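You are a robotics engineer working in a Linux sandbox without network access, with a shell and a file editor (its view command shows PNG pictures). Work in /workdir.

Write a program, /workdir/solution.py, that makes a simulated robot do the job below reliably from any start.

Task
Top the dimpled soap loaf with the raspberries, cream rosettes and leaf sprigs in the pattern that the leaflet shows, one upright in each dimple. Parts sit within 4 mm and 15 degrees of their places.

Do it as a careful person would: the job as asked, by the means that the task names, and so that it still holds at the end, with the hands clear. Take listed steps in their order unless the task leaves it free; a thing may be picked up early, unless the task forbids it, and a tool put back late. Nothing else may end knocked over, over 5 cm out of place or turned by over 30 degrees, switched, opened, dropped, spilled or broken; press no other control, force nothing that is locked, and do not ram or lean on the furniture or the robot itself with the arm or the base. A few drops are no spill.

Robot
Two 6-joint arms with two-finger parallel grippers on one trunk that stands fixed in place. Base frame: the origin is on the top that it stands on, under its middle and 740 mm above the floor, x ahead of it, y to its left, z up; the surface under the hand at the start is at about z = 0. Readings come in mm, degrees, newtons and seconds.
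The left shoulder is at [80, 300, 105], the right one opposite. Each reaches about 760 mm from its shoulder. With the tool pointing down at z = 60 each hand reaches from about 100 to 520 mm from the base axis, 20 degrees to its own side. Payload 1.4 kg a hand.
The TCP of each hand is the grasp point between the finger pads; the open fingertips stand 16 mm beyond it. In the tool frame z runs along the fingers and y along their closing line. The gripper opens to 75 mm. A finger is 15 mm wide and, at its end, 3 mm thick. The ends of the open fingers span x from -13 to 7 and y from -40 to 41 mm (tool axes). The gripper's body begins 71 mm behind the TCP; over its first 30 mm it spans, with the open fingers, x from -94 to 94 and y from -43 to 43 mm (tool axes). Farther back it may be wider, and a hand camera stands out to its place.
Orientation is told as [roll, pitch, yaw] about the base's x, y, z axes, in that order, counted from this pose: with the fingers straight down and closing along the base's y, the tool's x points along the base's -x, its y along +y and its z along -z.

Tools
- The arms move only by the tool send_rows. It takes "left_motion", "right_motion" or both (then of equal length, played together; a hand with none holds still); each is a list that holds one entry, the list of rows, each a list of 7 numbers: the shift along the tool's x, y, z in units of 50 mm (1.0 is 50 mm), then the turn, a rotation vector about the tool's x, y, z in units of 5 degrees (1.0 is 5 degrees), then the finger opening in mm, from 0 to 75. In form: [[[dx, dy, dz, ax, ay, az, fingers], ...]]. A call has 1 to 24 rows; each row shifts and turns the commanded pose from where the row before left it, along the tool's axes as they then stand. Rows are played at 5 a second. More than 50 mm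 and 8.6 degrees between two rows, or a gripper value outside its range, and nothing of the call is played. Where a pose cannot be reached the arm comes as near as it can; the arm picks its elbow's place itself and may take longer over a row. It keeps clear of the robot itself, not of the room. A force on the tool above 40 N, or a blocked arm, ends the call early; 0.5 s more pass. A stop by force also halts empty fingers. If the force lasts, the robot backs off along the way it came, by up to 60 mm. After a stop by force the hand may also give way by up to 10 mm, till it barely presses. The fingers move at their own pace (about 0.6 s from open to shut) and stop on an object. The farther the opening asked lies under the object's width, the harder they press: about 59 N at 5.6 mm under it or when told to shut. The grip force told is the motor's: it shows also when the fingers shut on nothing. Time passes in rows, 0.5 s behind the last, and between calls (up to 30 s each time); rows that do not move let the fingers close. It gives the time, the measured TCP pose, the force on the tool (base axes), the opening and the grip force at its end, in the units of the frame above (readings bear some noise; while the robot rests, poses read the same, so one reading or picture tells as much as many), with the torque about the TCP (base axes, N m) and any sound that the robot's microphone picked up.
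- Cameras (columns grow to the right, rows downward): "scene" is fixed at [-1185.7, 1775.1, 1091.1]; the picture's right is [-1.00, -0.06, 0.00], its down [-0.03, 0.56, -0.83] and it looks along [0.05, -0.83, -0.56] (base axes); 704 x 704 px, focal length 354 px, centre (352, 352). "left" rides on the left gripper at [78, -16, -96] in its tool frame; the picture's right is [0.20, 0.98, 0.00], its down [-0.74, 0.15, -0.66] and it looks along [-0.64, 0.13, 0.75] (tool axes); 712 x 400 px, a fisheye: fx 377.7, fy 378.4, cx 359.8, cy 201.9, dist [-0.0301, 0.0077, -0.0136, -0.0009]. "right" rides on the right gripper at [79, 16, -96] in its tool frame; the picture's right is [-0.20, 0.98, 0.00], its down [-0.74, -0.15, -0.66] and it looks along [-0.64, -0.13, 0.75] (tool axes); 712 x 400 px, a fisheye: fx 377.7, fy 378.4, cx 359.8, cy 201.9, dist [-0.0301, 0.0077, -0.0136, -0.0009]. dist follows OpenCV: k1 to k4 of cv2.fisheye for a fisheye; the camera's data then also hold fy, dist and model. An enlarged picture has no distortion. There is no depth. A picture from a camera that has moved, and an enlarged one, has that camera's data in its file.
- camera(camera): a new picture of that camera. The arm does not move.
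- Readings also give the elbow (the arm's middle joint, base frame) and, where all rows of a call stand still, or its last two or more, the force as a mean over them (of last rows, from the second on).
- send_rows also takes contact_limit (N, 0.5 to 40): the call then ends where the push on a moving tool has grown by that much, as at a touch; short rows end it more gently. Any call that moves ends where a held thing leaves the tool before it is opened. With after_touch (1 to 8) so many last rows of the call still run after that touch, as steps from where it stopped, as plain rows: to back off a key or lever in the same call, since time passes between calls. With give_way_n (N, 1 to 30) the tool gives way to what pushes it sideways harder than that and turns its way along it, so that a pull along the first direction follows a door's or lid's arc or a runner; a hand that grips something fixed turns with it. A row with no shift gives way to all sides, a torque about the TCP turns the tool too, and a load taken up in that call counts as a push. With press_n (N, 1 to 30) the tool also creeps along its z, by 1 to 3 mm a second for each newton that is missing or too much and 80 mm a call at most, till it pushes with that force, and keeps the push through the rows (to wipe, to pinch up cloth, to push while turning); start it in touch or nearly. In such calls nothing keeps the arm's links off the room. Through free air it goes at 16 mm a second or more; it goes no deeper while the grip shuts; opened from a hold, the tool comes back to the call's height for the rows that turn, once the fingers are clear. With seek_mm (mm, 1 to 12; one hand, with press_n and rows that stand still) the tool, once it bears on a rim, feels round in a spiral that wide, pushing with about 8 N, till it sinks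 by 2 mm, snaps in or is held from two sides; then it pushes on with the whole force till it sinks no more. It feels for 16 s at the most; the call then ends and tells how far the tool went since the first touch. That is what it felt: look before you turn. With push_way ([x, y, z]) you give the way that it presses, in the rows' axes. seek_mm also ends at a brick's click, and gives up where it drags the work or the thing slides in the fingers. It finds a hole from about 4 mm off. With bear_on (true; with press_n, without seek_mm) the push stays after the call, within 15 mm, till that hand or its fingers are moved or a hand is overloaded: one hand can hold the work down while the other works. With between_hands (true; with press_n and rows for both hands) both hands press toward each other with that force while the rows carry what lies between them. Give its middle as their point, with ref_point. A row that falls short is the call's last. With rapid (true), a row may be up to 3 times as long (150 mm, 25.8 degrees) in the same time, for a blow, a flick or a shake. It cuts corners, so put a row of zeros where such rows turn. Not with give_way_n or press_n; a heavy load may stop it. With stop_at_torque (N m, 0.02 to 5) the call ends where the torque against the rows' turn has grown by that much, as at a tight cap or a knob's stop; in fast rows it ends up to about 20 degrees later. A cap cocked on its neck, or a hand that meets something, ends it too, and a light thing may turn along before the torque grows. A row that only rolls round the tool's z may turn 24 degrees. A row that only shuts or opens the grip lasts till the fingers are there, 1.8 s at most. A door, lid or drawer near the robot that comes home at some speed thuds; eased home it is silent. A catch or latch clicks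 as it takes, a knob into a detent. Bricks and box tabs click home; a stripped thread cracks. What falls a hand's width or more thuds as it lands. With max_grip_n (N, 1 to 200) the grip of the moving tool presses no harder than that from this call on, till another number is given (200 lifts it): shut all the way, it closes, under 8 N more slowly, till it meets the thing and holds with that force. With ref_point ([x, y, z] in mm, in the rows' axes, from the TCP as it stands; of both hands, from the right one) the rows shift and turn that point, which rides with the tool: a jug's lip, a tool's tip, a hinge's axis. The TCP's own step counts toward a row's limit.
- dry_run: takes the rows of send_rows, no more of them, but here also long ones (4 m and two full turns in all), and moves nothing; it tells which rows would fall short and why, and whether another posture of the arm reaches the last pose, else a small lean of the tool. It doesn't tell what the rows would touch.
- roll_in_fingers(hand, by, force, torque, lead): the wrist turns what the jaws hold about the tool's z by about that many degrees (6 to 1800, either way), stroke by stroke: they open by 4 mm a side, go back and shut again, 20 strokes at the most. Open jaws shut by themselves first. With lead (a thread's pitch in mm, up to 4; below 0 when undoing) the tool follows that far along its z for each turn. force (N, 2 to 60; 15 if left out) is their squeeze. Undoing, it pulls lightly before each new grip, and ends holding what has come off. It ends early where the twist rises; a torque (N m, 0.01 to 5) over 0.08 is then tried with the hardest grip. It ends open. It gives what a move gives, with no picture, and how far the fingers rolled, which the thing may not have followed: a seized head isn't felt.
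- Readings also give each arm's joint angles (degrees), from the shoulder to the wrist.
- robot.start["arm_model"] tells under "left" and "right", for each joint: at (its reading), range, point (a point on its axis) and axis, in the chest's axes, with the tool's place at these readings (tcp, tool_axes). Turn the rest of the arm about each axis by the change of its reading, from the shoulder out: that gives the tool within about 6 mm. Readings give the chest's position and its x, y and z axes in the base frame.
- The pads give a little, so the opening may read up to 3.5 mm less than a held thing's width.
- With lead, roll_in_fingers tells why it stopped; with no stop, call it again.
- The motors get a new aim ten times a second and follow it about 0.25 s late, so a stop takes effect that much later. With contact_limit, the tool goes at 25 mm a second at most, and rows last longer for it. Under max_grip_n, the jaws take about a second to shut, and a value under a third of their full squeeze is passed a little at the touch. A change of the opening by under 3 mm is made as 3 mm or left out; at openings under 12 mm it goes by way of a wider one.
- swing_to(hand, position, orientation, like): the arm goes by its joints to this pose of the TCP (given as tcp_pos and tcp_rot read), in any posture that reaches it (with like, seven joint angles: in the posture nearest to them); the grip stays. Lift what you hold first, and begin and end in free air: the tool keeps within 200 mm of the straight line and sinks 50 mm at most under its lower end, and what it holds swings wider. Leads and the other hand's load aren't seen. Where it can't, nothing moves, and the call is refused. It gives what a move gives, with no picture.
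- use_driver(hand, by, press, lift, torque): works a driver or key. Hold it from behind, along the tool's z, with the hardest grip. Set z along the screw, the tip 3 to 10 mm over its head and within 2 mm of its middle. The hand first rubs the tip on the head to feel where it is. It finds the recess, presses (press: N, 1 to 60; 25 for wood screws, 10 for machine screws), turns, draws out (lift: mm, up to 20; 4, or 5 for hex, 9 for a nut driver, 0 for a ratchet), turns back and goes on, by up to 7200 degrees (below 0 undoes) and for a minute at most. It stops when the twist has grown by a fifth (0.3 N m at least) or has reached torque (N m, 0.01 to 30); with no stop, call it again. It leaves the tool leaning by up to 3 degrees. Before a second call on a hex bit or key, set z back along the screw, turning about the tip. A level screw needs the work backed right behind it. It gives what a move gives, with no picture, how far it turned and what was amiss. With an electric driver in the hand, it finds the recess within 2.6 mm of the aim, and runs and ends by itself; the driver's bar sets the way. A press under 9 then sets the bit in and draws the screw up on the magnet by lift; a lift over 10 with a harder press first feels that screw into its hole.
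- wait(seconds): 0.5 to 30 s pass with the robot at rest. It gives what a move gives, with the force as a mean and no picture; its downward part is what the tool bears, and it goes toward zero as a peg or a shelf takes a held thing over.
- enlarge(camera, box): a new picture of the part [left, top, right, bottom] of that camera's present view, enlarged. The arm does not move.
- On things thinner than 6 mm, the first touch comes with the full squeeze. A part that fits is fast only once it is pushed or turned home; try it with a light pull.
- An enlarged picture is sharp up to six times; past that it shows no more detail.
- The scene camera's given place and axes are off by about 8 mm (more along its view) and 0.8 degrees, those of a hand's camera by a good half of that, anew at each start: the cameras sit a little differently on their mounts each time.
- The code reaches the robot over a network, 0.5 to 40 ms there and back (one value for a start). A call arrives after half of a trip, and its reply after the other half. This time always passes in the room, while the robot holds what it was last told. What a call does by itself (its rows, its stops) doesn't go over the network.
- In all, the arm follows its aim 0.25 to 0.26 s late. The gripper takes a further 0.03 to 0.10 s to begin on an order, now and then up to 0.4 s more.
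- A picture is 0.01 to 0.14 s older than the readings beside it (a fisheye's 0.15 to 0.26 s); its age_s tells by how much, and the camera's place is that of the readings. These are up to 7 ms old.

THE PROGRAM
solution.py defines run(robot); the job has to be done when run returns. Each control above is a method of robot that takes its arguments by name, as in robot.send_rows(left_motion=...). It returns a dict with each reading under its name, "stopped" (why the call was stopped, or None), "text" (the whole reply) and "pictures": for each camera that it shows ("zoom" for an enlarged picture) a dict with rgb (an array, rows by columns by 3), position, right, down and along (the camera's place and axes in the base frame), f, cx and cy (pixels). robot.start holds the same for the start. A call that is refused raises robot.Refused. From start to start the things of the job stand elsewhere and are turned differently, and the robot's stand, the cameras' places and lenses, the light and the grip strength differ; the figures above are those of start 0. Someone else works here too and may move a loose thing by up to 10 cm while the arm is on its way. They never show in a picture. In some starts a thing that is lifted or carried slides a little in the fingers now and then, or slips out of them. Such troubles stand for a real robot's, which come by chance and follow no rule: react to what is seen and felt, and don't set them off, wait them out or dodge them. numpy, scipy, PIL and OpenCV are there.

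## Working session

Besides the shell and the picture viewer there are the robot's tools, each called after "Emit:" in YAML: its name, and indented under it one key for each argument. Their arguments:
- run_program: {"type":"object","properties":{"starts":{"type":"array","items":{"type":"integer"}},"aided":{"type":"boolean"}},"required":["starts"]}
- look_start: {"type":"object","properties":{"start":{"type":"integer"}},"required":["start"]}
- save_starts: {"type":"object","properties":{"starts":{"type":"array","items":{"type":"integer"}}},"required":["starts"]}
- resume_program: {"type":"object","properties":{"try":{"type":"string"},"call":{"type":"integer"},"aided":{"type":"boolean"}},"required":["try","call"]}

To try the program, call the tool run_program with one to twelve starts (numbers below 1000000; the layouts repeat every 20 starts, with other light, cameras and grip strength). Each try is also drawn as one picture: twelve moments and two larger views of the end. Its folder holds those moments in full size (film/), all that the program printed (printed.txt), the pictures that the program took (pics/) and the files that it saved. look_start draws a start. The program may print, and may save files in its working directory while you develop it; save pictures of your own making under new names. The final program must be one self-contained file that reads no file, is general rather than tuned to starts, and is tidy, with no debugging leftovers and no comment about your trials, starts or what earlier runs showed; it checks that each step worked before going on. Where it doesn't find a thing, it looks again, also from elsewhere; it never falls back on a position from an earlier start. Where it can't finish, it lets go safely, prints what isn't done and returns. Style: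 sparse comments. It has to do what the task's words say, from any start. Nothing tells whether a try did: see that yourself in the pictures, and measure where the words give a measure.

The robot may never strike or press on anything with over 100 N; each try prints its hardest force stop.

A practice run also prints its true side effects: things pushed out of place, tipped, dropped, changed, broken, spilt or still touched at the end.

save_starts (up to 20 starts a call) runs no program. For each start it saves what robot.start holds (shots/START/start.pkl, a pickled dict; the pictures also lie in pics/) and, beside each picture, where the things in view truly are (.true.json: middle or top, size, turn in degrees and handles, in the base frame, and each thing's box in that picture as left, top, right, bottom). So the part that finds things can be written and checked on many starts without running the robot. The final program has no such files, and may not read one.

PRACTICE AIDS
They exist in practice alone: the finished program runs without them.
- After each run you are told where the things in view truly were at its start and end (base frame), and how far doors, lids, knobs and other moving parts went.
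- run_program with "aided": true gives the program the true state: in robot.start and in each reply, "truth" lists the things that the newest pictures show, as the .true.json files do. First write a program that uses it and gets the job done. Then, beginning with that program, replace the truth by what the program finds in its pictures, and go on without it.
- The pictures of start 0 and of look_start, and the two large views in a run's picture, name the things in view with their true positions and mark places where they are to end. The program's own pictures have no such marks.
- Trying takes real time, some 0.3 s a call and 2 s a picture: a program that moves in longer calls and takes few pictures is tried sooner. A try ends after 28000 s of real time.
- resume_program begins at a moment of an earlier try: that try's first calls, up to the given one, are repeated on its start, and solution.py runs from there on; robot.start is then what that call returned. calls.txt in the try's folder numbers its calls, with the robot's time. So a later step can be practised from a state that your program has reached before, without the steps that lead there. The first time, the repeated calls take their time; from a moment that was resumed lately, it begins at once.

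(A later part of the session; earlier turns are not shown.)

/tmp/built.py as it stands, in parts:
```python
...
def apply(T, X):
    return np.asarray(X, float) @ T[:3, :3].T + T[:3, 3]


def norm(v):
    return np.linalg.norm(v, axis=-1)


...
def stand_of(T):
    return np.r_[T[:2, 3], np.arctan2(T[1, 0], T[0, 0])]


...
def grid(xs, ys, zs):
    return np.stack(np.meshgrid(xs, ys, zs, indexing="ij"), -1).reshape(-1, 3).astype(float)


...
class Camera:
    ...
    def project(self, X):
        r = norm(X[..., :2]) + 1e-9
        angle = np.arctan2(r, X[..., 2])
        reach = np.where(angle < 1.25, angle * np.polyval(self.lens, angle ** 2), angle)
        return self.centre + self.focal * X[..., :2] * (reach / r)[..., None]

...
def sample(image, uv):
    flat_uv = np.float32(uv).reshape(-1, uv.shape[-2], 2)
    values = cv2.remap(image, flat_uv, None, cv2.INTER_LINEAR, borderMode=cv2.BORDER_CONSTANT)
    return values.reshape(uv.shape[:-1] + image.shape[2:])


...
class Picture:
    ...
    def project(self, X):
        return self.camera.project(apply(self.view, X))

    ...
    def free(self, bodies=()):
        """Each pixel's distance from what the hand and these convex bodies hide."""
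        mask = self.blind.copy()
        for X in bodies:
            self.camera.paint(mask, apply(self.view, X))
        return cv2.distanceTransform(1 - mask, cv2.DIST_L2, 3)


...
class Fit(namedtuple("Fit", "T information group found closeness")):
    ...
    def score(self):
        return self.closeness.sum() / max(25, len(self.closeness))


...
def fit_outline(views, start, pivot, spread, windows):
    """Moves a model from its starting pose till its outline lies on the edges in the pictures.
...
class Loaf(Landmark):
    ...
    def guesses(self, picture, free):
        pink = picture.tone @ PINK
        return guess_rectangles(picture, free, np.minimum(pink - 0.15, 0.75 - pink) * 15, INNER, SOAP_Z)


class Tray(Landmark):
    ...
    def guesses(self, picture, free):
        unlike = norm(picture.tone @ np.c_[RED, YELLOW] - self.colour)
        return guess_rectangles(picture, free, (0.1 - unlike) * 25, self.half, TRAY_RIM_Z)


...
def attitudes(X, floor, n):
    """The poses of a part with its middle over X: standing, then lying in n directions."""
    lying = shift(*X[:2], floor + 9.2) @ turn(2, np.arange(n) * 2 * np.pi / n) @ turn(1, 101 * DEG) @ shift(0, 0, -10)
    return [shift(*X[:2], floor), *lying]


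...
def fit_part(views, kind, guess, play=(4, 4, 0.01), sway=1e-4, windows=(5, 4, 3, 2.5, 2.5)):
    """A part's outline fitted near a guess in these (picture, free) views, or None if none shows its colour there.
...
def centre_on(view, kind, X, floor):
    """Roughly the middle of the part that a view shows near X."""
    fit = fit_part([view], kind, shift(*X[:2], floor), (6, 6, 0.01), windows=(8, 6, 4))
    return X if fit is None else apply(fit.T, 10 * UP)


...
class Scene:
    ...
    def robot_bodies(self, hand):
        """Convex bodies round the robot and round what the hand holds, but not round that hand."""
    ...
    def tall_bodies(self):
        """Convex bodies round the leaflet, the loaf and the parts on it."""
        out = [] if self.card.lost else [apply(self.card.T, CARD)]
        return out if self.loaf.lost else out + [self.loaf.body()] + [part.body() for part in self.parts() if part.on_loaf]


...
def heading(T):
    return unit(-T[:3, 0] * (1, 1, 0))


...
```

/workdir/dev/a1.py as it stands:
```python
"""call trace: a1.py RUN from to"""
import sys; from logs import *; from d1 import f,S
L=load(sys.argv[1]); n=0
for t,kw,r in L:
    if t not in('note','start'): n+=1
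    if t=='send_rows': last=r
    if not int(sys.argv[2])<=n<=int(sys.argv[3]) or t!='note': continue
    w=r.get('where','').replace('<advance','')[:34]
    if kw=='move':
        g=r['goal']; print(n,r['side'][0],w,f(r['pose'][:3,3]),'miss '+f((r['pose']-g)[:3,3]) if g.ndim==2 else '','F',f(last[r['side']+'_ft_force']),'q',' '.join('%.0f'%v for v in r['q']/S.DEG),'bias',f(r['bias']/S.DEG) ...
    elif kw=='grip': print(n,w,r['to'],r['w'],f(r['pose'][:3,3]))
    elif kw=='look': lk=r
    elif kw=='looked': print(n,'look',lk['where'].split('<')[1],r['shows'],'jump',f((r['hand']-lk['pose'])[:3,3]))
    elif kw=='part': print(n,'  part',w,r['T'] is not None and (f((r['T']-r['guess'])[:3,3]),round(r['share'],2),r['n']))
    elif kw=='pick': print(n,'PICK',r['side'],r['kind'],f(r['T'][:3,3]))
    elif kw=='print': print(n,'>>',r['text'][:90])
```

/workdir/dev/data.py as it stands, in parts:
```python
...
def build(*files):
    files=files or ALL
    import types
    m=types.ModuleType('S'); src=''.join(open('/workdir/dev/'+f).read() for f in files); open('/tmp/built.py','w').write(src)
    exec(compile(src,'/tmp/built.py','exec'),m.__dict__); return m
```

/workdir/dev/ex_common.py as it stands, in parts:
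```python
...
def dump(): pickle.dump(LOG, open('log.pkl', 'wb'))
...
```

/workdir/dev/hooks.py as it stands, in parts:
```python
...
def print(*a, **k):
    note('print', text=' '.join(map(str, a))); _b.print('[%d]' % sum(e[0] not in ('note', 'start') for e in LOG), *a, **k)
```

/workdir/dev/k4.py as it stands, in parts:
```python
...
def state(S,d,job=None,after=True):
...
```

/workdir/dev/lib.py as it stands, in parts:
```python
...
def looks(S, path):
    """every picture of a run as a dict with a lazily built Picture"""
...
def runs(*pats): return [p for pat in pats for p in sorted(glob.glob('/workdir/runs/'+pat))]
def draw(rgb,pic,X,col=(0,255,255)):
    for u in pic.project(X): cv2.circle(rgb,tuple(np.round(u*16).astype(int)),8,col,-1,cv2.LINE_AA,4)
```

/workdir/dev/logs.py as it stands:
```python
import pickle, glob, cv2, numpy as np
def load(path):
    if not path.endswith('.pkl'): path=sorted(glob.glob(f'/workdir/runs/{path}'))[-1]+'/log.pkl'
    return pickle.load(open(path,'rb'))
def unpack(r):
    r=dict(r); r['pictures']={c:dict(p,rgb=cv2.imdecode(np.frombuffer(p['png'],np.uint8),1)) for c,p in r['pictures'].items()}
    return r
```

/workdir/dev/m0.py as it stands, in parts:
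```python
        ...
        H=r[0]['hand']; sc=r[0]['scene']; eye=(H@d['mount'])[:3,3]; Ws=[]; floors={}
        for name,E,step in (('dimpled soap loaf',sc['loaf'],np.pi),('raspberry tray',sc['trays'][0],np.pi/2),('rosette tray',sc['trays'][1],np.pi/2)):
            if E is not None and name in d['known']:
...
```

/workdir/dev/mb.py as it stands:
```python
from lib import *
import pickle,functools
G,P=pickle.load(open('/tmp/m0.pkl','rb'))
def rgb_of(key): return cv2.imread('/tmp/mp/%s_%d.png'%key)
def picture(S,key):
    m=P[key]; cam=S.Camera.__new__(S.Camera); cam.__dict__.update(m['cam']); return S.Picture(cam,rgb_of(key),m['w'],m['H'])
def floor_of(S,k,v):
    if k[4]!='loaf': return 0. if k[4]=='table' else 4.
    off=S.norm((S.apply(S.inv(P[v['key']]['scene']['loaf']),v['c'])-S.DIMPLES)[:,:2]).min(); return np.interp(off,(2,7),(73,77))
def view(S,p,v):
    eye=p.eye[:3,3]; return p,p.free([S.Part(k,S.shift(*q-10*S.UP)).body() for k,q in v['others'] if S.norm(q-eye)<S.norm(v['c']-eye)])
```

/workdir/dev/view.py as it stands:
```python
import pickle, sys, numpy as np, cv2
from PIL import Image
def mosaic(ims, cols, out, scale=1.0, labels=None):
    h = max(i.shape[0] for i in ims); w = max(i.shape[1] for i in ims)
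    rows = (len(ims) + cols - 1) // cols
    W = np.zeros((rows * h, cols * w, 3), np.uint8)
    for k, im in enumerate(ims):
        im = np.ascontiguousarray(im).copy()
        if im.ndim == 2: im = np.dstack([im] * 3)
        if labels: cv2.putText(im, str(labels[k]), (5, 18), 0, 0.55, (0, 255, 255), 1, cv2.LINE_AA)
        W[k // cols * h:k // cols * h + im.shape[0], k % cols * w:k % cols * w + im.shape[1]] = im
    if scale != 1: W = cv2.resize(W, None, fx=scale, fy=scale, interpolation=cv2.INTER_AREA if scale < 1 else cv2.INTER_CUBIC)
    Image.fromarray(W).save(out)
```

```bash
cd /workdir/dev; head -c 1500 ../runs/017_start24/printed.txt | head -12; echo; head -12 ../runs/017_start26/printed.txt | cut -c1-120; python3 a1.py ../runs/017_start24 84 142
```

```text
[111] a raspberry doesn't look as expected
[275] the left hand was stopped: stopped in row 5 (left hand): the held thing left the tool; the commanded pose is now the measured one
[325] unseat 18 W suspect
[384] forced drop of cream rosette at [ 218. -252.  120.]
[432] the right hand was stopped: stopped in row 6 (right hand): the held thing left the tool; the commanded pose is now the measured one
[433] the right hand was stopped: stopped in row 1 (right hand): the held thing left the tool; the commanded pose is now the measured one
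Traceback (most recent call last):
  File "solution.py", line 1855, in run
    try: _run(Recorder(robot))
         ~~~~^^^^^^^^^^^^^^^^^
  File "solution.py", line 1794, in run
    Job(robot).work()

[207] unseat 14 R suspect
[270] a raspberry doesn't look as expected
[365] a raspberry doesn't look as expected
[472] the right hand was stopped: stopped in row 14 (right hand): the held thing left the tool; the commanded pose is no
[498] forced drop of cream rosette at [232.  93. 123.]
[535] the right hand was stopped: stopped in row 7 (right hand): the held thing left the tool; the commanded pose is now
[682] forced drop of cream rosette at [ 165. -248.  121.]
[805] the right hand was stopped: stopped in row 5 (right hand): the held thing left the tool; the commanded pose is now
[1054] unseat 3 W suspect
[1064] unseat 4 R suspect
Traceback (most recent call last):
  File "solution.py", line 1855, in run
84 look survey ['loaf'] jump (-1.3  0.8 -0.8)
85 r survey<find_parts (390.5 -220.1 223.7)  F ( 3.5  0.2  4.0) q 0 1 69 92 -15 93 bias ( 0.2  0.1 -0.1  0.2  0.2  0.0)
86 look survey ['tray1'] jump (-0.7 -0.6  0.4)
86 PICK left 0 (241.2 279.9  0.0)
87 r travel<park<employ<approach<pick (210.0 -400.2 145.0)  F ( 0.7 -0.8  1.4) q -31 -23 100 87 -1 -4 bias ( 0.0 -0.0 -0.1  0.1  0.1 -0.0)
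88 l travel<approach<pick (240.7 281.2 118.0)  F ( 2.0 -1.0  0.8) q -3 -20 105 90 -4 -18 bias ( 0.1  0.1 -0.1  0.2  0.1  0.1)
89 look approach ['loaf'] jump ( 0.9  0.9 -0.5)
89   part locate<approach<pick ('(-0.0 -0.0  0.0)', np.float64(1.0), 69)
90 l reach<approach<pick (245.4 278.4 40.7) miss (-0.0  0.7  0.0) F (-0.1  0.7 -0.2) q -4 -17 121 72 -5 -19 bias ( 0.2  0.0 -0.1  0.1  0.0  0.1)
91 look approach ['loaf'] jump ( 1.1 -0.1 -0.9)
91   part locate<approach<pick ('(-0.0  0.0  0.0)', np.float64(0.96), 74)
92 l reach<approach<pick (247.5 278.5 28.7) miss (-0.4  0.4 -0.0) F (-0.2  0.2  0.1) q -3 -16 122 70 -4 -18 bias ( 0.3  0.1 -0.1  0.2  0.1  0.1)
93 l reach<pick (248.4 277.9  5.1) miss ( 0.5 -0.2  0.4) F ( 0.4  0.8  0.7) q -4 -14 126 63 -5 -18 bias ( 0.2  0.2 -0.2  0.3  0.0  0.2)
94 pick 0 19.8 (248.1 277.6  4.3)
95 look measure_grip [] jump ( 0.0  0.0  0.0)
95   part best_fit<measure_grip<pick ('( 4.2  0.0  0.0)', np.float64(0.72), 40)
95   part best_fit<measure_grip<pick ('( 0.1  0.0  0.0)', np.float64(0.59), 37)
95   part best_fit<measure_grip<pick ('(-3.0  0.0 -0.0)', np.float64(0.68), 37)
96 l pick (247.5 277.1 31.7) miss (-0.6 -0.5 -0.6) F ( 0.0  0.1 -1.1) q -4 -16 122 70 -5 -19 bias ( 0.2  0.2 -0.2  0.2  0.0  0.1)
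97 l travel<carry<place (228.2 -87.9 121.5)  F (-2.1  4.2 -2.9) q -65 23 60 81 -1 0 bias ( 0.1  0.1 -0.1  0.2  0.1  0.0)
98 look carry ['loaf'] jump (-2.0  2.4  1.2)
99 l reach<place (229.2 -87.4 91.4) miss (-0.1  0.2 -0.1) F ( 0.5 -1.9  3.2) q -64 24 66 74 -0 1 bias ( 0.1  0.0 -0.1  0.2  0.1  0.1)
100 look place ['loaf'] jump ( 0.5 -0.0 -0.8)
100   part best_fit<check_grip<place ('(-0.0  0.0 -0.0)', np.float64(0.67), 39)
100   part best_fit<check_grip<place ('( 0.0 -0.0  0.1)', np.float64(0.43), 42)
100   part best_fit<check_grip<place ('(-0.0  0.0 -0.1)', np.float64(0.34), 50)
100   part best_fit<check_grip<place ('( 0.0  0.1 -0.1)', np.float64(0.63), 38)
100   part best_fit<check_grip<place ('( 0.1  0.0  0.0)', np.float64(0.5), 38)
101 l reach<lower<place (230.3 -89.9 85.1) miss ( 0.1  0.0  0.4) F (-0.3  0.7  0.3) q -64 24 67 73 -0 0 bias ( 0.1  0.0 -0.1  0.1  0.0 -0.0)
102 l lower<place (229.5 -89.5 82.1) miss (-0.2 -0.5  1.1) F ( 0.6 -1.3  0.2) q -64 24 68 73 -0 0 bias ( 0.1  0.0 -0.1  0.1  0.0 -0.0)
103 l reach<lower<place (228.2 -86.2 79.0) miss ( 0.0 -0.9 -0.5) F (-1.0 -1.2  1.5) q -64 23 70 72 -0 0 bias ( 0.1  0.1 -0.1  0.1  0.1  0.0)
104 place 26.8 26.7 (228.4 -86.2 79.0)
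105 l place (228.6 -86.6 111.4) miss ( 0.2 -0.4  0.4) F (-0.1  1.8 -0.7) q -64 23 62 79 -0 0 bias ( 0.1  0.1 -0.2  0.1  0.1  0.0)
106 look place ['loaf'] jump (-0.1 -0.5  0.5)
106   part locate<place ('( 0.2 -0.8  0.0)', np.float64(0.86), 74)
106 PICK left 0 (247.6 373.3  0.0)
107 l travel<approach<pick (247.6 373.8 119.6)  F ( 0.6  0.3  0.7) q 25 -15 101 89 -0 1 bias ( 0.1  0.1 -0.2  0.1  0.1  0.0)
108 approach<pick 29 29.8 (247.2 374.2 119.8)
109 look approach [] jump ( 0.0  0.0  0.0)
109   part locate<approach<pick ('(-0.0 -0.0  0.0)', np.float64(1.0), 69)
110 l reach<approach<pick (243.9 371.9 40.5) miss (-0.2  0.3 -0.2) F ( 0.5  0.6  0.6) q 24 -15 119 71 0 1 bias ( 0.2  0.1 -0.1  0.1  0.1  0.0)
111 look approach [] jump ( 0.0  0.0  0.0)
111   part locate<approach<pick ('(-0.0 -0.0  0.0)', np.float64(0.78), 74)
111 >> a raspberry doesn't look as expected
112 l survey<examine<examine_suspects (246.9 374.4 102.8)  F (-0.8 -1.1 -0.6) q 46 -4 101 97 12 -51 bias ( 0.1  0.0 -0.1  0.1  0.0 -0.0)
113 survey<examine<examine_suspects 75 75.0 (246.8 374.4 102.2)
114 look survey [] jump ( 0.0  0.0  0.0)
115 l survey<examine<examine_suspects (236.9 373.9 101.8)  F ( 2.5  0.5  0.9) q 17 -2 97 97 -4 24 bias (-0.1  0.1 -0.2  0.1 -0.1 -0.0)
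116 look survey ['loaf'] jump ( 1.5 -1.1 -1.1)
117 l survey<examine<examine_suspects (262.0 331.8 101.8)  F ( 1.1 -0.6  0.9) q 13 -14 104 97 -12 -98 bias (-0.1  0.1 -0.2  0.1 -0.0  0.1)
118 look survey [] jump ( 0.0  0.0  0.0)
118 PICK left 0 (242.3 371.1  0.0)
119 l travel<approach<pick (241.3 370.6 119.5)  F ( 0.6  0.1  0.5) q 22 -17 102 91 3 29 bias (-0.1  0.1 -0.1  0.1 -0.1  0.0)
120 approach<pick 29 30.1 (242.0 370.8 119.8)
121 look approach ['loaf'] jump (-1.0  0.6 -0.6)
121   part locate<approach<pick ('( 2.5 -3.4  0.0)', np.float64(1.0), 69)
122 l reach<approach<pick (244.6 367.0 41.3) miss (-0.3 -0.7  0.5) F ( 0.4 -0.5  0.0) q 20 -15 118 73 3 28 bias (-0.1  0.0 -0.2  0.2 -0.0  0.0)
123 look approach ['loaf'] jump ( 0.2 -1.0  1.6)
123   part locate<approach<pick ('( 3.0  1.1  0.0)', np.float64(0.77), 74)
124 l reach<approach<pick (246.7 368.4 27.9) miss (-1.1 -0.5 -0.8) F ( 0.5 -0.4  0.3) q 21 -13 121 69 3 28 bias (-0.2  0.0 -0.1  0.2 -0.1 -0.0)
125 l reach<pick (247.5 368.5  5.5) miss (-0.4 -0.3  0.8) F (-0.6  0.1  2.0) q 21 -11 125 63 3 28 bias (-0.2 -0.0 -0.1  0.3 -0.1 -0.0)
126 pick 0 19.8 (248.0 369.8  5.6)
127 look measure_grip [] jump ( 0.0  0.0  0.0)
127   part best_fit<measure_grip<pick ('( 4.9 -0.0  0.0)', np.float64(0.79), 39)
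127   part best_fit<measure_grip<pick ('( 0.7 -0.0  0.0)', np.float64(0.72), 39)
127   part best_fit<measure_grip<pick ('(-4.1  0.0 -0.0)', np.float64(0.74), 39)
128 l pick (248.7 370.8 34.5) miss ( 0.7  0.9  0.8) F (-0.2 -0.3 -0.9) q 22 -13 119 70 4 28 bias (-0.1 -0.0 -0.2  0.3 -0.1 -0.1)
129 l travel<carry<place (278.7 -40.9 120.2)  F (-0.6  1.7 -0.7) q -55 19 67 78 -1 1 bias (-0.1  0.0 -0.2  0.3 -0.1 -0.1)
130 look carry ['loaf'] jump ( 1.1  2.1  1.2)
131 l reach<place (277.1 -38.8 93.5) miss (-0.2  0.5  0.8) F ( 1.3 -0.9  0.3) q -55 19 73 72 -1 1 bias (-0.1 -0.0 -0.2  0.3 -0.1  0.0)
132 look place ['loaf'] jump (-0.6 -0.6 -0.8)
132   part best_fit<check_grip<place ('( 0.0  0.0  0.0)', np.float64(0.72), 39)
132   part best_fit<check_grip<place ('( 0.0 -0.1  0.2)', np.float64(0.51), 45)
132   part best_fit<check_grip<place ('( 0.0  0.0 -0.0)', np.float64(0.25), 52)
132   part best_fit<check_grip<place ('( 0.0  0.0 -0.0)', np.float64(0.61), 38)
132   part best_fit<check_grip<place ('( 0.1  0.0  0.1)', np.float64(0.49), 39)
133 l reach<lower<place (278.8 -39.9 84.5) miss ( 0.3  1.4 -1.4) F (-0.3  0.4  0.7) q -55 19 74 71 -1 0 bias (-0.0  0.0 -0.2  0.4 -0.0 -0.0)
134 l reach<lower<place (279.5 -41.2 85.3) miss ( 0.9  0.1 -0.6) F (-0.9  2.1 -1.0) q -55 19 74 71 -1 0 bias ( 0.0  0.0 -0.1  0.2 -0.0 -0.0)
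135 l reach<lower<place (278.7 -41.9 85.5) miss ( 0.1 -0.6 -0.4) F ( 0.4  1.0 -0.8) q -55 19 74 71 -1 0 bias (-0.0  0.0 -0.1  0.2 -0.1 -0.0)
136 l lower<place (277.4 -39.8 81.2) miss (-0.5  0.7 -1.0) F ( 0.9 -0.7  0.9) q -55 19 75 70 -1 0 bias (-0.0  0.0 -0.1  0.2 -0.1 -0.0)
137 l reach<lower<place (276.9 -37.7 80.5) miss ( 1.0 -0.7 -0.2) F ( 2.3 -2.5  2.1) q -55 18 76 69 -1 0 bias (-0.1  0.1 -0.2  0.1 -0.1 -0.0)
138 l reach<lower<place (275.9 -37.6 80.2) miss ( 0.1 -0.5 -0.5) F ( 0.8 -1.1  0.2) q -55 18 76 69 -1 0 bias (-0.0  0.1 -0.2  0.2 -0.1  0.0)
139 place 26.8 26.7 (274.8 -36.5 80.1)
140 l place (274.7 -36.2 110.6) miss (-0.1  0.3 -1.5) F (-0.4 -0.2  0.1) q -55 18 69 77 -0 0 bias (-0.0  0.2 -0.2  0.2 -0.1  0.0)
141 look place ['loaf'] jump ( 0.9  0.4  0.3)
141   part locate<place ('( 1.1 -0.3  0.0)', np.float64(0.73), 73)
141 PICK left 0 (294.5 319.8  0.0)
142 l travel<approach<pick (293.8 320.3 120.4)  F ( 1.8 -0.1  0.5) q 7 2 87 96 -1 0 bias (-0.0  0.1 -0.1  0.1 -0.1 -0.1)
```

```bash
cd /workdir/dev; cat > x.py <<'E'
from k4 import *
S=build()
for path in runs('017*'):
    D=looks(S,path); first={}
    for d in D:
        for k,r in d['after']:
            if k=='looked':
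                for n in r['shows']: first.setdefault((n,d['side'][0]),d['n'])
    cast={d['side']:d['cast'] for d in D}
    print(path[-7:],first,np.round(cast['left']*100),np.round(cast['right']*100))
ims=[]
for run,ns in (('017_start24',(80,82,89)),('017_start26',None)):
    D=looks(S,runs(run)[0]); E=[d for d in D if d['side']=='left' and ('find_parts' in d['where'] or 'approach' in d['where'])][:2]
    for d in E: d['pic'](); ims.append(d['rgb'][...,::-1]); print(run,d['n'])
cv2.imwrite('../pics/v.png',np.vstack([np.hstack(ims[:2]),np.hstack(ims[2:4])]))
E
python3 x.py
```

```text
start20 {('loaf', 'r'): 20, ('loaf', 'l'): 24, ('tray0', 'r'): 52, ('tray1', 'r'): 61, ('tray0', 'l'): 64} [ 2.0  0.0  2.0] [-9.0  0.0  8.0]
start21 {('loaf', 'r'): 20, ('loaf', 'l'): 23, ('tray1', 'l'): 42, ('tray1', 'r'): 54, ('tray0', 'r'): 57, ('tray0', 'l'): 60} [ 3.0  0.0  2.0] [-2.0  0.0  5.0]
start22 {('loaf', 'l'): 20, ('tray1', 'l'): 35, ('loaf', 'r'): 47, ('tray1', 'r'): 60, ('tray0', 'l'): 78, ('tray0', 'r'): 520} [ 1.0  0.0 -3.0] [-2.0  0.0 -4.0]
start24 {('loaf', 'l'): 20, ('tray0', 'l'): 32, ('loaf', 'r'): 39, ('tray1', 'r'): 70, ('tray1', 'l'): 268} [-1.0  0.0 -3.0] [-1.0  0.0 -2.0]
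start25 {('loaf', 'l'): 20, ('tray0', 'l'): 37, ('loaf', 'r'): 41, ('tray0', 'r'): 59, ('tray1', 'r'): 71} [ 1.0  0.0 -0.0] [-5.0  0.0  6.0]
start26 {('loaf', 'r'): 20, ('loaf', 'l'): 23, ('tray1', 'r'): 79, ('tray0', 'r'): 507, ('tray1', 'l'): 719} [-1.0  0.0  0.0] [-8.0  0.0  1.0]
start29 {('loaf', 'l'): 20, ('tray1', 'l'): 31, ('loaf', 'r'): 37, ('tray1', 'r'): 65, ('tray0', 'l'): 72, ('tray0', 'r'): 94} [ 7.0  0.0 -8.0] [ 3.0  0.0 -6.0]
start31 {('loaf', 'l'): 20, ('tray1', 'l'): 32, ('loaf', 'r'): 39, ('tray1', 'r'): 64, ('tray0', 'l'): 69, ('tray0', 'r'): 612} [-2.0  0.0  0.0] [-4.0  0.0  1.0]
start33 {('loaf', 'r'): 22, ('loaf', 'l'): 25, ('tray1', 'l'): 38, ('tray0', 'r'): 52, ('tray1', 'r'): 71, ('tray0', 'l'): 74} [ 2.0  0.0  2.0] [ 0.0  0.0  1.0]
start35 {('loaf', 'r'): 20, ('loaf', 'l'): 23, ('tray0', 'r'): 50, ('tray1', 'r'): 56, ('tray0', 'l'): 59} [-2.0  0.0  2.0] [-4.0  0.0  3.0]
start37 {('loaf', 'r'): 20, ('loaf', 'l'): 23, ('tray1', 'r'): 65, ('tray0', 'l'): 71, ('tray0', 'r'): 79} [ 0.0  0.0 -2.0] [-0.0  0.0  0.0]
start39 {('loaf', 'l'): 20, ('loaf', 'r'): 40, ('tray1', 'l'): 74, ('tray0', 'l'): 76, ('tray1', 'r'): 79, ('tray0', 'r'): 1000} [-2.0  0.0  4.0] [-4.0  0.0  6.0]
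017_start24 73
017_start24 76
017_start26 69
017_start26 75
```

View /workdir/pics/v.png

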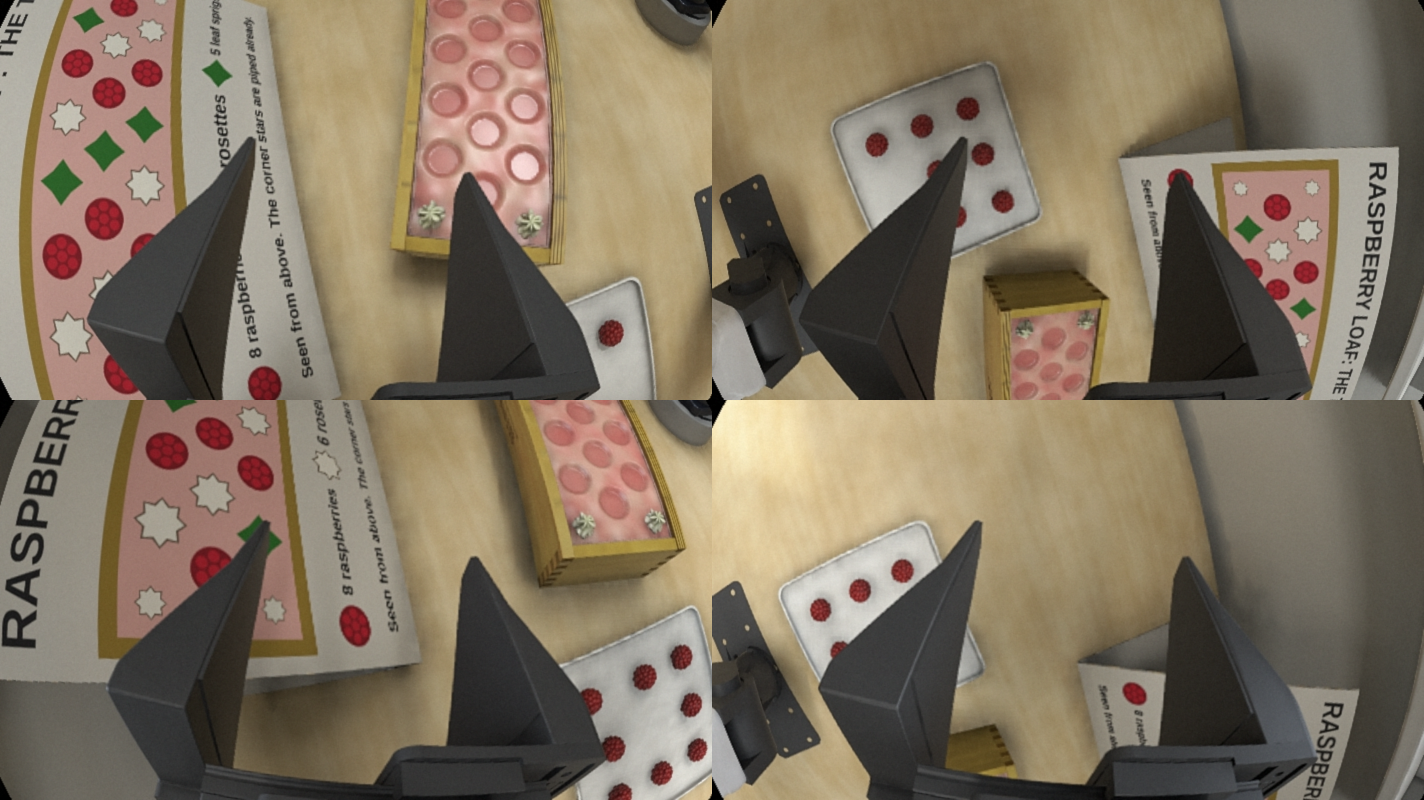

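```bash
cd /workdir/dev; cat > x.py <<'E'
from k4 import *
S=build(); np.set_printoptions(precision=2)
for run in ('017_start24','017_start26'):
    D=looks(S,runs(run)[0]); job=None; cnt=0
    for d in D:
        for k,r in d['after']:
            if k=='add' and r['name']=='tray0' and d['n']<130: print(d['n'],'add',r['ok'],r['new'],S.stand_of(r['fit']),r['fit'][2,3].round(1),'misfit %.0f'%r['misfit'])
        y=[y for y in d['truth'] or [] if y['name']=='raspberry tray']
        if not y or not any(k=='looked' for k,r in d['after']) or d['n']>135: continue
        y=y[0]; job,hand,p=state(S,d,job); sc=job.scene; tray=sc.trays[0]
        c=np.array(y['centre']); uv=p.project(c+S.grid(np.arange(-60,61,20),np.arange(-60,61,20),[0])); fr=p.free(sc.robot_bodies(hand)+sc.tall_bodies()); ok=S.sample(fr,uv)>3
        if ok.sum()<12: continue
        tone=np.median(S.sample(p.tone,uv)[ok],0); G=tray.guesses(p,fr)
        out=[]
        for g in G:
            f=S.fit_outline([(p,fr,S.partial(tray.outline,p))],g,p.hand,np.repeat((20,0.06),3),(14,10,8,6,4,3,2.5,2))
            out.append((S.stand_of(g)[:2].round(),[(int(f.found[f.group==k].sum()),int((f.group==k).sum())) for k in (0,1)],f.T[2,3].round()))
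        print(run[-2:],d['n'],d['side'][0],'true',c[:2],ok.sum(),'red %.2f yellow %.2f'%(tone@S.RED,tone@S.YELLOW),out)
E
python3 x.py
```

```text
32 add True True [ 555.81  203.75    0.05] -2.9 misfit 24
26 51 r true [ 222.00  285.00] 32 red 0.03 yellow 0.01 [(array([ 448.00,  100.00]), [(9, 61), (2, 39)], np.float64(-5.0)), (array([ 668.00,  460.00]), [(0, 0), (32, 32)], np.float64(-2.0)), (array([ 208.00,  292.00]), [(29, 30), (7, 7)], np.float64(-0.0))]
26 56 r true [ 222.00  285.00] 45 red -0.00 yellow -0.00 [(array([ 208.00,  292.00]), [(26, 27), (33, 34)], np.float64(2.0)), (array([ 676.00,  516.00]), [(0, 0), (0, 0)], np.float64(0.0))]
26 58 r true [ 222.00  285.00] 33 red 0.07 yellow -0.00 [(array([ 460.00,   40.00]), [(32, 64), (0, 57)], np.float64(1.0)), (array([ 204.00,  288.00]), [(50, 51), (8, 9)], np.float64(4.0))]
26 89 l true [ 222.00  285.00] 23 red 0.02 yellow 0.03 [(array([ 204.00,  292.00]), [(30, 30), (28, 29)], np.float64(4.0))]
```

```bash
cd /workdir/dev; python3 k1.py ../runs/017_start33 485 990 | cut -c1-130 | head -40; cat k2.py
```

```text
488 >> forced drop of leaf sprig at [230. -17. 123.]
498  examined L (230 2 85) -> (229 4 85) t101 y-65 kept 3 true (224 8 85) t72
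498 pick l L (229 4 85) t101 y-65 tilt 10
509   to (250 140 0)
522  examined L (250 140 10) -> (243 141 9) t101 y-40 kept 3 true (237 145 9) t100
565 pick r L (243 141 9) t101 y-40 tilt -28
579   to (290 100 0)
594  examined L (290 100 10) -> (288 102 10) t0 y20 kept 3 true (283 107 13) t180
594 pick l L (288 102 10) t0 y20 tilt 10
651 >> unseat 8 R suspect
663 >> unseat 9 L suspect
672 >> unseat 11 W suspect
681 >> unseat 13 L suspect
687  examined R (266 -27 83) -> (265 -29 82) t101 y-91 kept 3 true (261 -21 85) t12
694  examined L (231 -3 83) -> (231 -2 83) t0 y-100 kept 3 true -
701  examined W (162 45 83) -> (161 43 83) t0 y-14 kept 3 true (156 48 85) t12
708  examined L (333 -41 83) -> (333 -42 83) t0 y107 kept 3 true (329 -33 86) t180
708 pick l R (265 -29 82) t101 y-91 tilt 10
718   to (170 -100 0)
733  examined R (170 -100 10) -> (172 -96 10) t0 y-116 kept 3 true (169 -92 10) t0
733 pick l L (231 -2 83) t0 y-100 tilt 20
756 pick l W (161 44 83) t0 y-14 tilt 20
778 pick r L (333 -42 83) t0 y107 tilt 10
802 pick l R (172 -96 10) t0 y-116 tilt 20
877 >> unseat 13 L suspect
883  examined L (333 -41 83) -> (333 -43 84) t0 y28 kept 3 true (328 -34 86) t180
883 pick r L (333 -43 84) t0 y28 tilt 10
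924 >> unseat 13 L suspect
942  examined L (333 -41 83) -> (334 -41 83) t0 y51 kept 3 true (329 -34 86) t180
942 pick r L (334 -41 83) t0 y51 tilt 20
986 >> the leaf sprig in dimple 14 may not sit right
"""crops round a point with the outline of a given pose: k2.py RUN n:x,y,z ..."""
from lib import *
from view import mosaic
import sys
S=build(); Ls=looks(S,runs(sys.argv[1])[0]); ims=[]; labs=[]
for a in sys.argv[3:]:
    ns,c=a.split(':'); c=np.array(eval(c),float); lo,hi=map(int,(ns+'-'+ns).split('-')[:2])
    for d in Ls:
        if lo<=d['n']<=hi:
            r=[r for k,r in d['after'] if k=='looked'][0]; p=d['pic'](); p.put(r['hand']); rgb=d['rgb'].copy()
            draw(rgb,p,c+14*S.circle(8)); u=p.project(c); w=int(sys.argv[2])
            ims.append(cv2.getRectSubPix(rgb,(w,w),tuple(map(float,u)))); labs.append('%d %s'%(d['n'],''.join(s[0]+s[-1] for s in r['shows'])))
mosaic(ims,6,'../pics/v.png',200/w,labs)
```

```bash
cd /workdir/dev; python3 k2.py 017_start33 90 490-498:229,4,85 515-522:243,141,9 566-572:243,141,9 586-594:288,102,10 674-681:333,-42,85
```

```text
(no output)
```

View /workdir/pics/v.png

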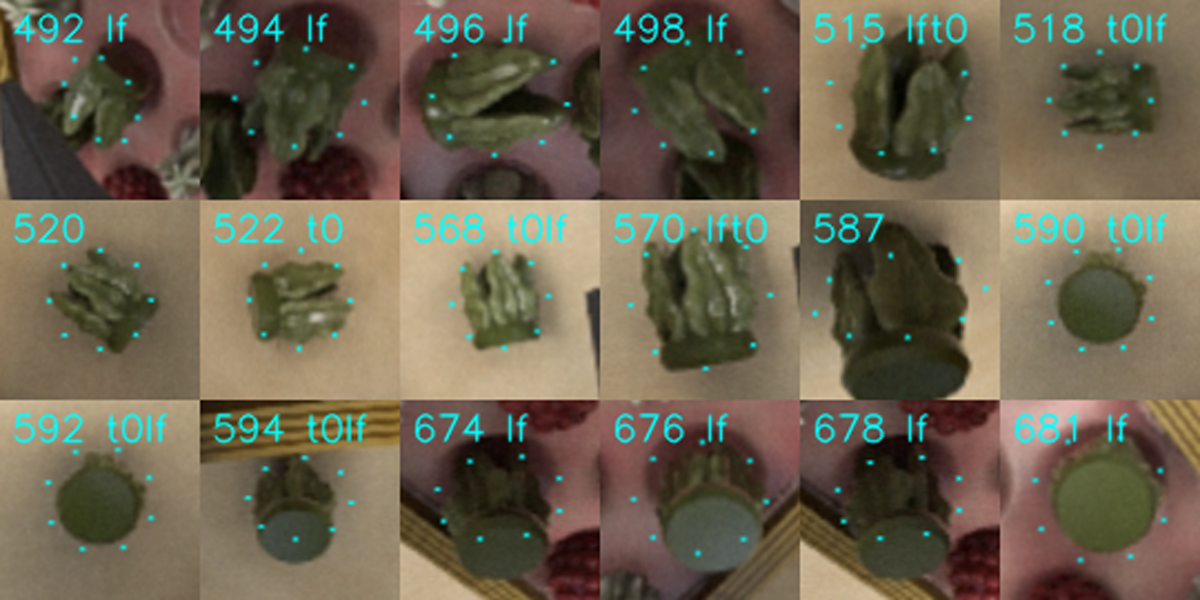

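```bash
cd /workdir/dev; python3 a1.py ../runs/017_start33 565 590 | cut -c1-130; cat > x.py <<'E'
from lib import *
import sys
S=build(); np.set_printoptions(precision=2)
D=looks(S,runs('017_start33')[0]); ims=[]
for d in D:
    if 566<=d['n']<=590:
        print(d['n'],d['where'][:30],'z axis',d['pose'][:3,2],'heading',S.heading(d['pose']),'w',d['w'],d['held'] and (d['pose']@d['held'][1])[:3,2],[(y['centre'],y['tilt']) for y in d['truth'] if y['name'][:4]=='leaf' and S.norm(np.array(y['centre'])-d['pose'][:3,3])<60])
        d['pic'](); ims.append(d['rgb'][60:330,200:520,::-1])
cv2.imwrite('../pics/v.png',np.hstack(ims[1:5]))
E
python3 x.py
```

```text
565 look place ['loaf'] jump ( 0.9  0.3  0.0)
565   part locate<place ('( 0.2 -0.1  0.0)', np.float64(0.91), 87)
565 PICK right 2 (235.8 147.7 11.1)
566 r travel<approach<pick (241.5 144.7 123.7)  F (-1.0  0.1 -0.4) q 53 44 36 97 -30 97 bias (-0.0  0.5 -0.8  0.3  0.0 -0.1)
567 approach<pick 36 36.0 (241.7 144.6 122.7)
568 look approach ['tray0', 'loaf'] jump ( 0.5  1.9 -0.5)
568   part locate<approach<pick ('(-1.4  0.6  0.0)', np.float64(0.89), 84)
569 r reach<approach<pick (239.1 145.3 44.6) miss ( 0.3  1.0  2.5) F ( 0.0  1.0  0.3) q 54 43 55 79 -30 96 bias ( 0.0  0.6 -1.0  0
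570 look approach ['loaf', 'tray0'] jump (-0.7 -0.2  1.3)
570   part locate<approach<pick ('(-0.6  0.5  0.0)', np.float64(0.89), 84)
571 r reach<approach<pick (239.0 145.9 32.1) miss ( 0.8  1.0  2.0) F ( 1.0  0.9 -0.2) q 54 44 57 76 -30 97 bias ( 0.0  0.5 -1.0  0
572 r reach<pick (238.3 145.3  7.6) miss ( 0.1  0.4  1.5) F (-0.3 -0.1  0.7) q 54 45 60 72 -30 97 bias ( 0.0  0.3 -1.0  0.4  0.0 -
573 r reach<pick (238.3 145.2  7.3) miss ( 0.1  0.3  1.3) F (-4.3 -4.8 -0.8) q 54 45 60 72 -30 96 bias (-0.0  0.3 -1.0  0.4  0.0 -
574 r reach<pick (238.1 145.0  5.6) miss (-0.1  0.1 -0.5) F ( 0.3 -0.6 -0.3) q 54 46 60 72 -30 97 bias ( 0.0  0.3 -1.0  0.4  0.0  
575 pick 0 19.0 (238.6 145.7  5.3)
576 r pick (238.9 145.9 30.0) miss ( 0.3  0.2 -3.3) F (-4.5 -4.8 -1.3) q 54 45 55 78 -30 96 bias (-0.0  0.5 -1.1  0.5  0.1  0.0)
578 r travel<carry<place (284.1 105.4 88.2)  F (-2.1 -1.5 -1.3) q 52 46 34 100 -40 -86 bias ( 0.0  0.6 -1.3  0.6 -0.0 -0.0)
579 look carry [] jump ( 0.0  0.0  0.0)
580 r reach<place (284.3 104.4 24.0) miss (-0.3 -0.1  1.2) F ( 3.2  4.8  0.7) q 52 44 51 84 -40 -86 bias (-0.0  0.6 -1.3  0.7 -0.1
581 look place ['loaf'] jump ( 0.6  1.5  0.4)
582 r reach<place (284.0 103.6  8.2) miss (-0.6 -0.9 -2.6) F (-0.1 -0.1  0.7) q 52 44 55 80 -40 -86 bias ( 0.1  0.5 -1.1  0.5 -0.1
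583 r reach<place (284.0 104.2  9.5) miss (-0.6 -0.4 -1.4) F (-0.4 -1.3 -0.7) q 52 44 54 81 -40 -86 bias ( 0.1  0.5 -1.0  0.4 -0.0
584 r reach<place (284.5 104.7 11.9) miss (-0.1  0.2  1.1) F (-2.9 -2.7 -1.2) q 52 44 54 81 -40 -86 bias ( 0.1  0.5 -1.1  0.5 -0.0
585 place 33.0 33.0 (284.3 104.5 11.4)
586 r place (284.8 105.2 40.6) miss ( 0.5  0.6 -2.7) F (-0.2 -0.6 -1.0) q 52 44 48 88 -40 -86 bias ( 0.1  0.7 -1.2  0.5 -0.0 -0.1)
587 look place [] jump ( 0.0  0.0  0.0)
587   part locate<place ('(-3.0  3.9  0.0)', np.float64(0.9), 84)
588 r survey<examine<examine_suspects (287.3 100.6 100.7)  F ( 0.6  0.7  0.2) q 73 42 39 98 15 -90 bias ( 0.1  0.7 -1.1  0.4  0.0 
589 survey<examine<examine_suspects 75 75.0 (287.5 101.3 100.5)
590 look survey ['tray0', 'loaf'] jump (-0.2  0.6 -0.9)
568 look<approach<pick<advance z axis [-0.36  0.30 -0.88] heading [ 0.77 -0.64 -0.00] w 36.0 None []
570 look<approach<pick<advance z axis [-0.36  0.30 -0.88] heading [ 0.77 -0.64 -0.00] w 36.0 None [([237.0, 145.0, 9.0], 100)]
579 look<carry<place<advance z axis [-0.48  0.39 -0.79] heading [-0.77  0.64  0.00] w 19.0 [-0.44  0.37  0.82] [([280.0, 112.0, 98.0], 166)]
581 look<place<advance z axis [-0.47  0.40 -0.79] heading [-0.77  0.64  0.00] w 19.0 [-0.44  0.36  0.82] [([280.0, 111.0, 34.0], 166)]
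587 look<place<advance z axis [-0.47  0.39 -0.79] heading [-0.77  0.64  0.00] w 33.0 None [([283.0, 107.0, 13.0], 180)]
590 look<survey<examine<examine_su z axis [ 0.27 -0.07 -0.96] heading [-0.97  0.25 -0.00] w 75.0 None []
```

View /workdir/pics/v.png

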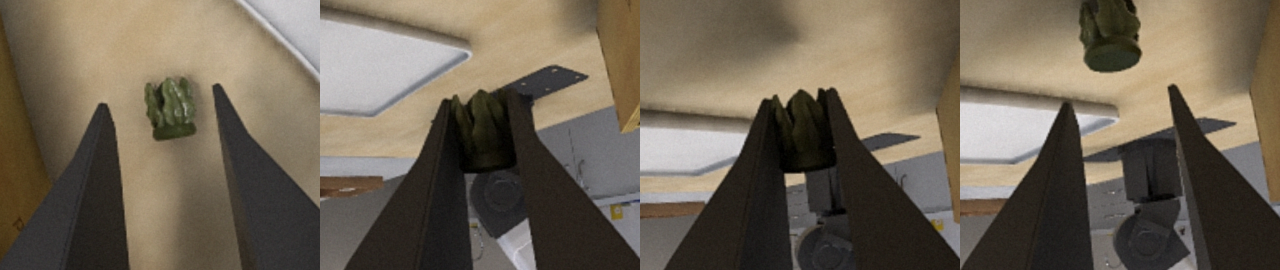

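```bash
cd /workdir/dev; time python3 m0.py '01[4-7]*'; cat > n2.py <<'E'
"""lying leaves: best pose per instance, crops to label"""
from mb import *
from view import mosaic
S=build(); out=[]; ims=[]; labs=[]
for k in sorted(G):
    if k[1]!=2 or not 40<k[3]<140: continue
    V=[v for v in G[k] if v['dist']<245 and v['angle']<54]; V=[V[i] for i in np.random.default_rng(1).permutation(len(V))[:6]]
    if len(V)<2: continue
    rows=[]
    for v in V:
        p=picture(S,v['key']); vw=view(S,p,v); fl=floor_of(S,k,v); X=S.centre_on(vw,2,v['c'],fl)
        rows.append([S.fit_part([vw],2,T,(4,4,3)) for T in S.attitudes(X,fl,12)])
    sc=np.array([[f.score() if f else 0 for f in r] for r in rows]); j=1+sc.mean(0)[1:].argmax(); o=1+(j-1+6)%12
    print(len(out),k[0],k[3],k[4],len(V),'best %.2f opposite %.2f'%(sc.mean(0)[j],sc.mean(0)[[o,1+o%12,1+(o-2)%12]].max()))
    out.append((k,V,[(r[j] and r[j].T,r[o] and r[o].T) for r in rows]))
    for i in np.argsort([v['angle']+v['dist']/5 for v in V])[:2]:
        v=V[i]; p=picture(S,v['key']); rgb=np.uint8(255*(rgb_of(v['key'])/255)**0.7); T=rows[i][j].T if rows[i][j] else np.eye(4)
        draw(rgb,p,S.apply(T,[30*S.UP,32*S.UP]),(255,0,0)); w=int(378*46/v['dist'])
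        ims.append(cv2.resize(cv2.getRectSubPix(rgb,(w,w),tuple(map(float,p.project(S.apply(T,12*S.UP))))),(120,120),interpolation=cv2.INTER_CUBIC)); labs.append(str(len(out)-1))
pickle.dump(out,open('/tmp/n2.pkl','wb')); mosaic(ims,10,'../pics/v.png',1,labs)
E
python3 n2.py
```

```text
[(('blue', 'L', 'lie'), 1), (('blue', 'L', 'up'), 136), (('blue', 'R', 'up'), 5), (('blue', 'W', 'lie'), 2), (('blue', 'W', 'up'), 196), (('loaf', 'L', 'lie'), 13), (('loaf', 'L', 'perch'), 10), (('loaf', 'L', 'up'), 52), (('loaf', 'R', 'lie'), 2), (('loaf', 'R', 'perch'), 49), (('loaf', 'R', 'up'), 169), (('loaf', 'W', 'lie'), 17), (('loaf', 'W', 'perch'), 73), (('loaf', 'W', 'up'), 163), (('table', 'L', 'lie'), 9), (('table', 'L', 'up'), 5), (('table', 'R', 'lie'), 19), (('table', 'R', 'up'), 33), (('table', 'W', 'lie'), 28), (('table', 'W', 'up'), 12), (('white', 'R', 'lie'), 5), (('white', 'R', 'up'), 240), (('white', 'W', 'lie'), 4), (('white', 'W', 'up'), 5)]
0 014_start1 107 loaf 6 best 0.64 opposite 0.54
1 014_start14 100 table 4 best 0.73 opposite 0.68
2 014_start16 100 table 2 best 0.72 opposite 0.59
3 014_start4 100 loaf 6 best 0.58 opposite 0.54
4 014_start7 107 loaf 6 best 0.61 opposite 0.51
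5 014_start7 100 blue 2 best 0.74 opposite 0.69
6 014_start9 100 table 6 best 0.65 opposite 0.53
7 016_start0 76 loaf 4 best 0.60 opposite 0.50
8 016_start0 76 loaf 2 best 0.72 opposite 0.57
9 016_start0 100 table 2 best 0.43 opposite 0.37
10 016_start8 100 loaf 6 best 0.51 opposite 0.48
11 016_start8 61 loaf 3 best 0.57 opposite 0.45
12 016_start8 100 table 4 best 0.56 opposite 0.54
13 016_start8 100 table 2 best 0.60 opposite 0.47
14 017_start33 72 loaf 5 best 0.62 opposite 0.54
15 017_start33 100 table 6 best 0.69 opposite 0.65
16 017_start37 100 loaf 6 best 0.65 opposite 0.56
17 017_start37 100 table 4 best 0.64 opposite 0.60
real	3m53.758s
user	3m39.850s
sys	0m10.915s
```

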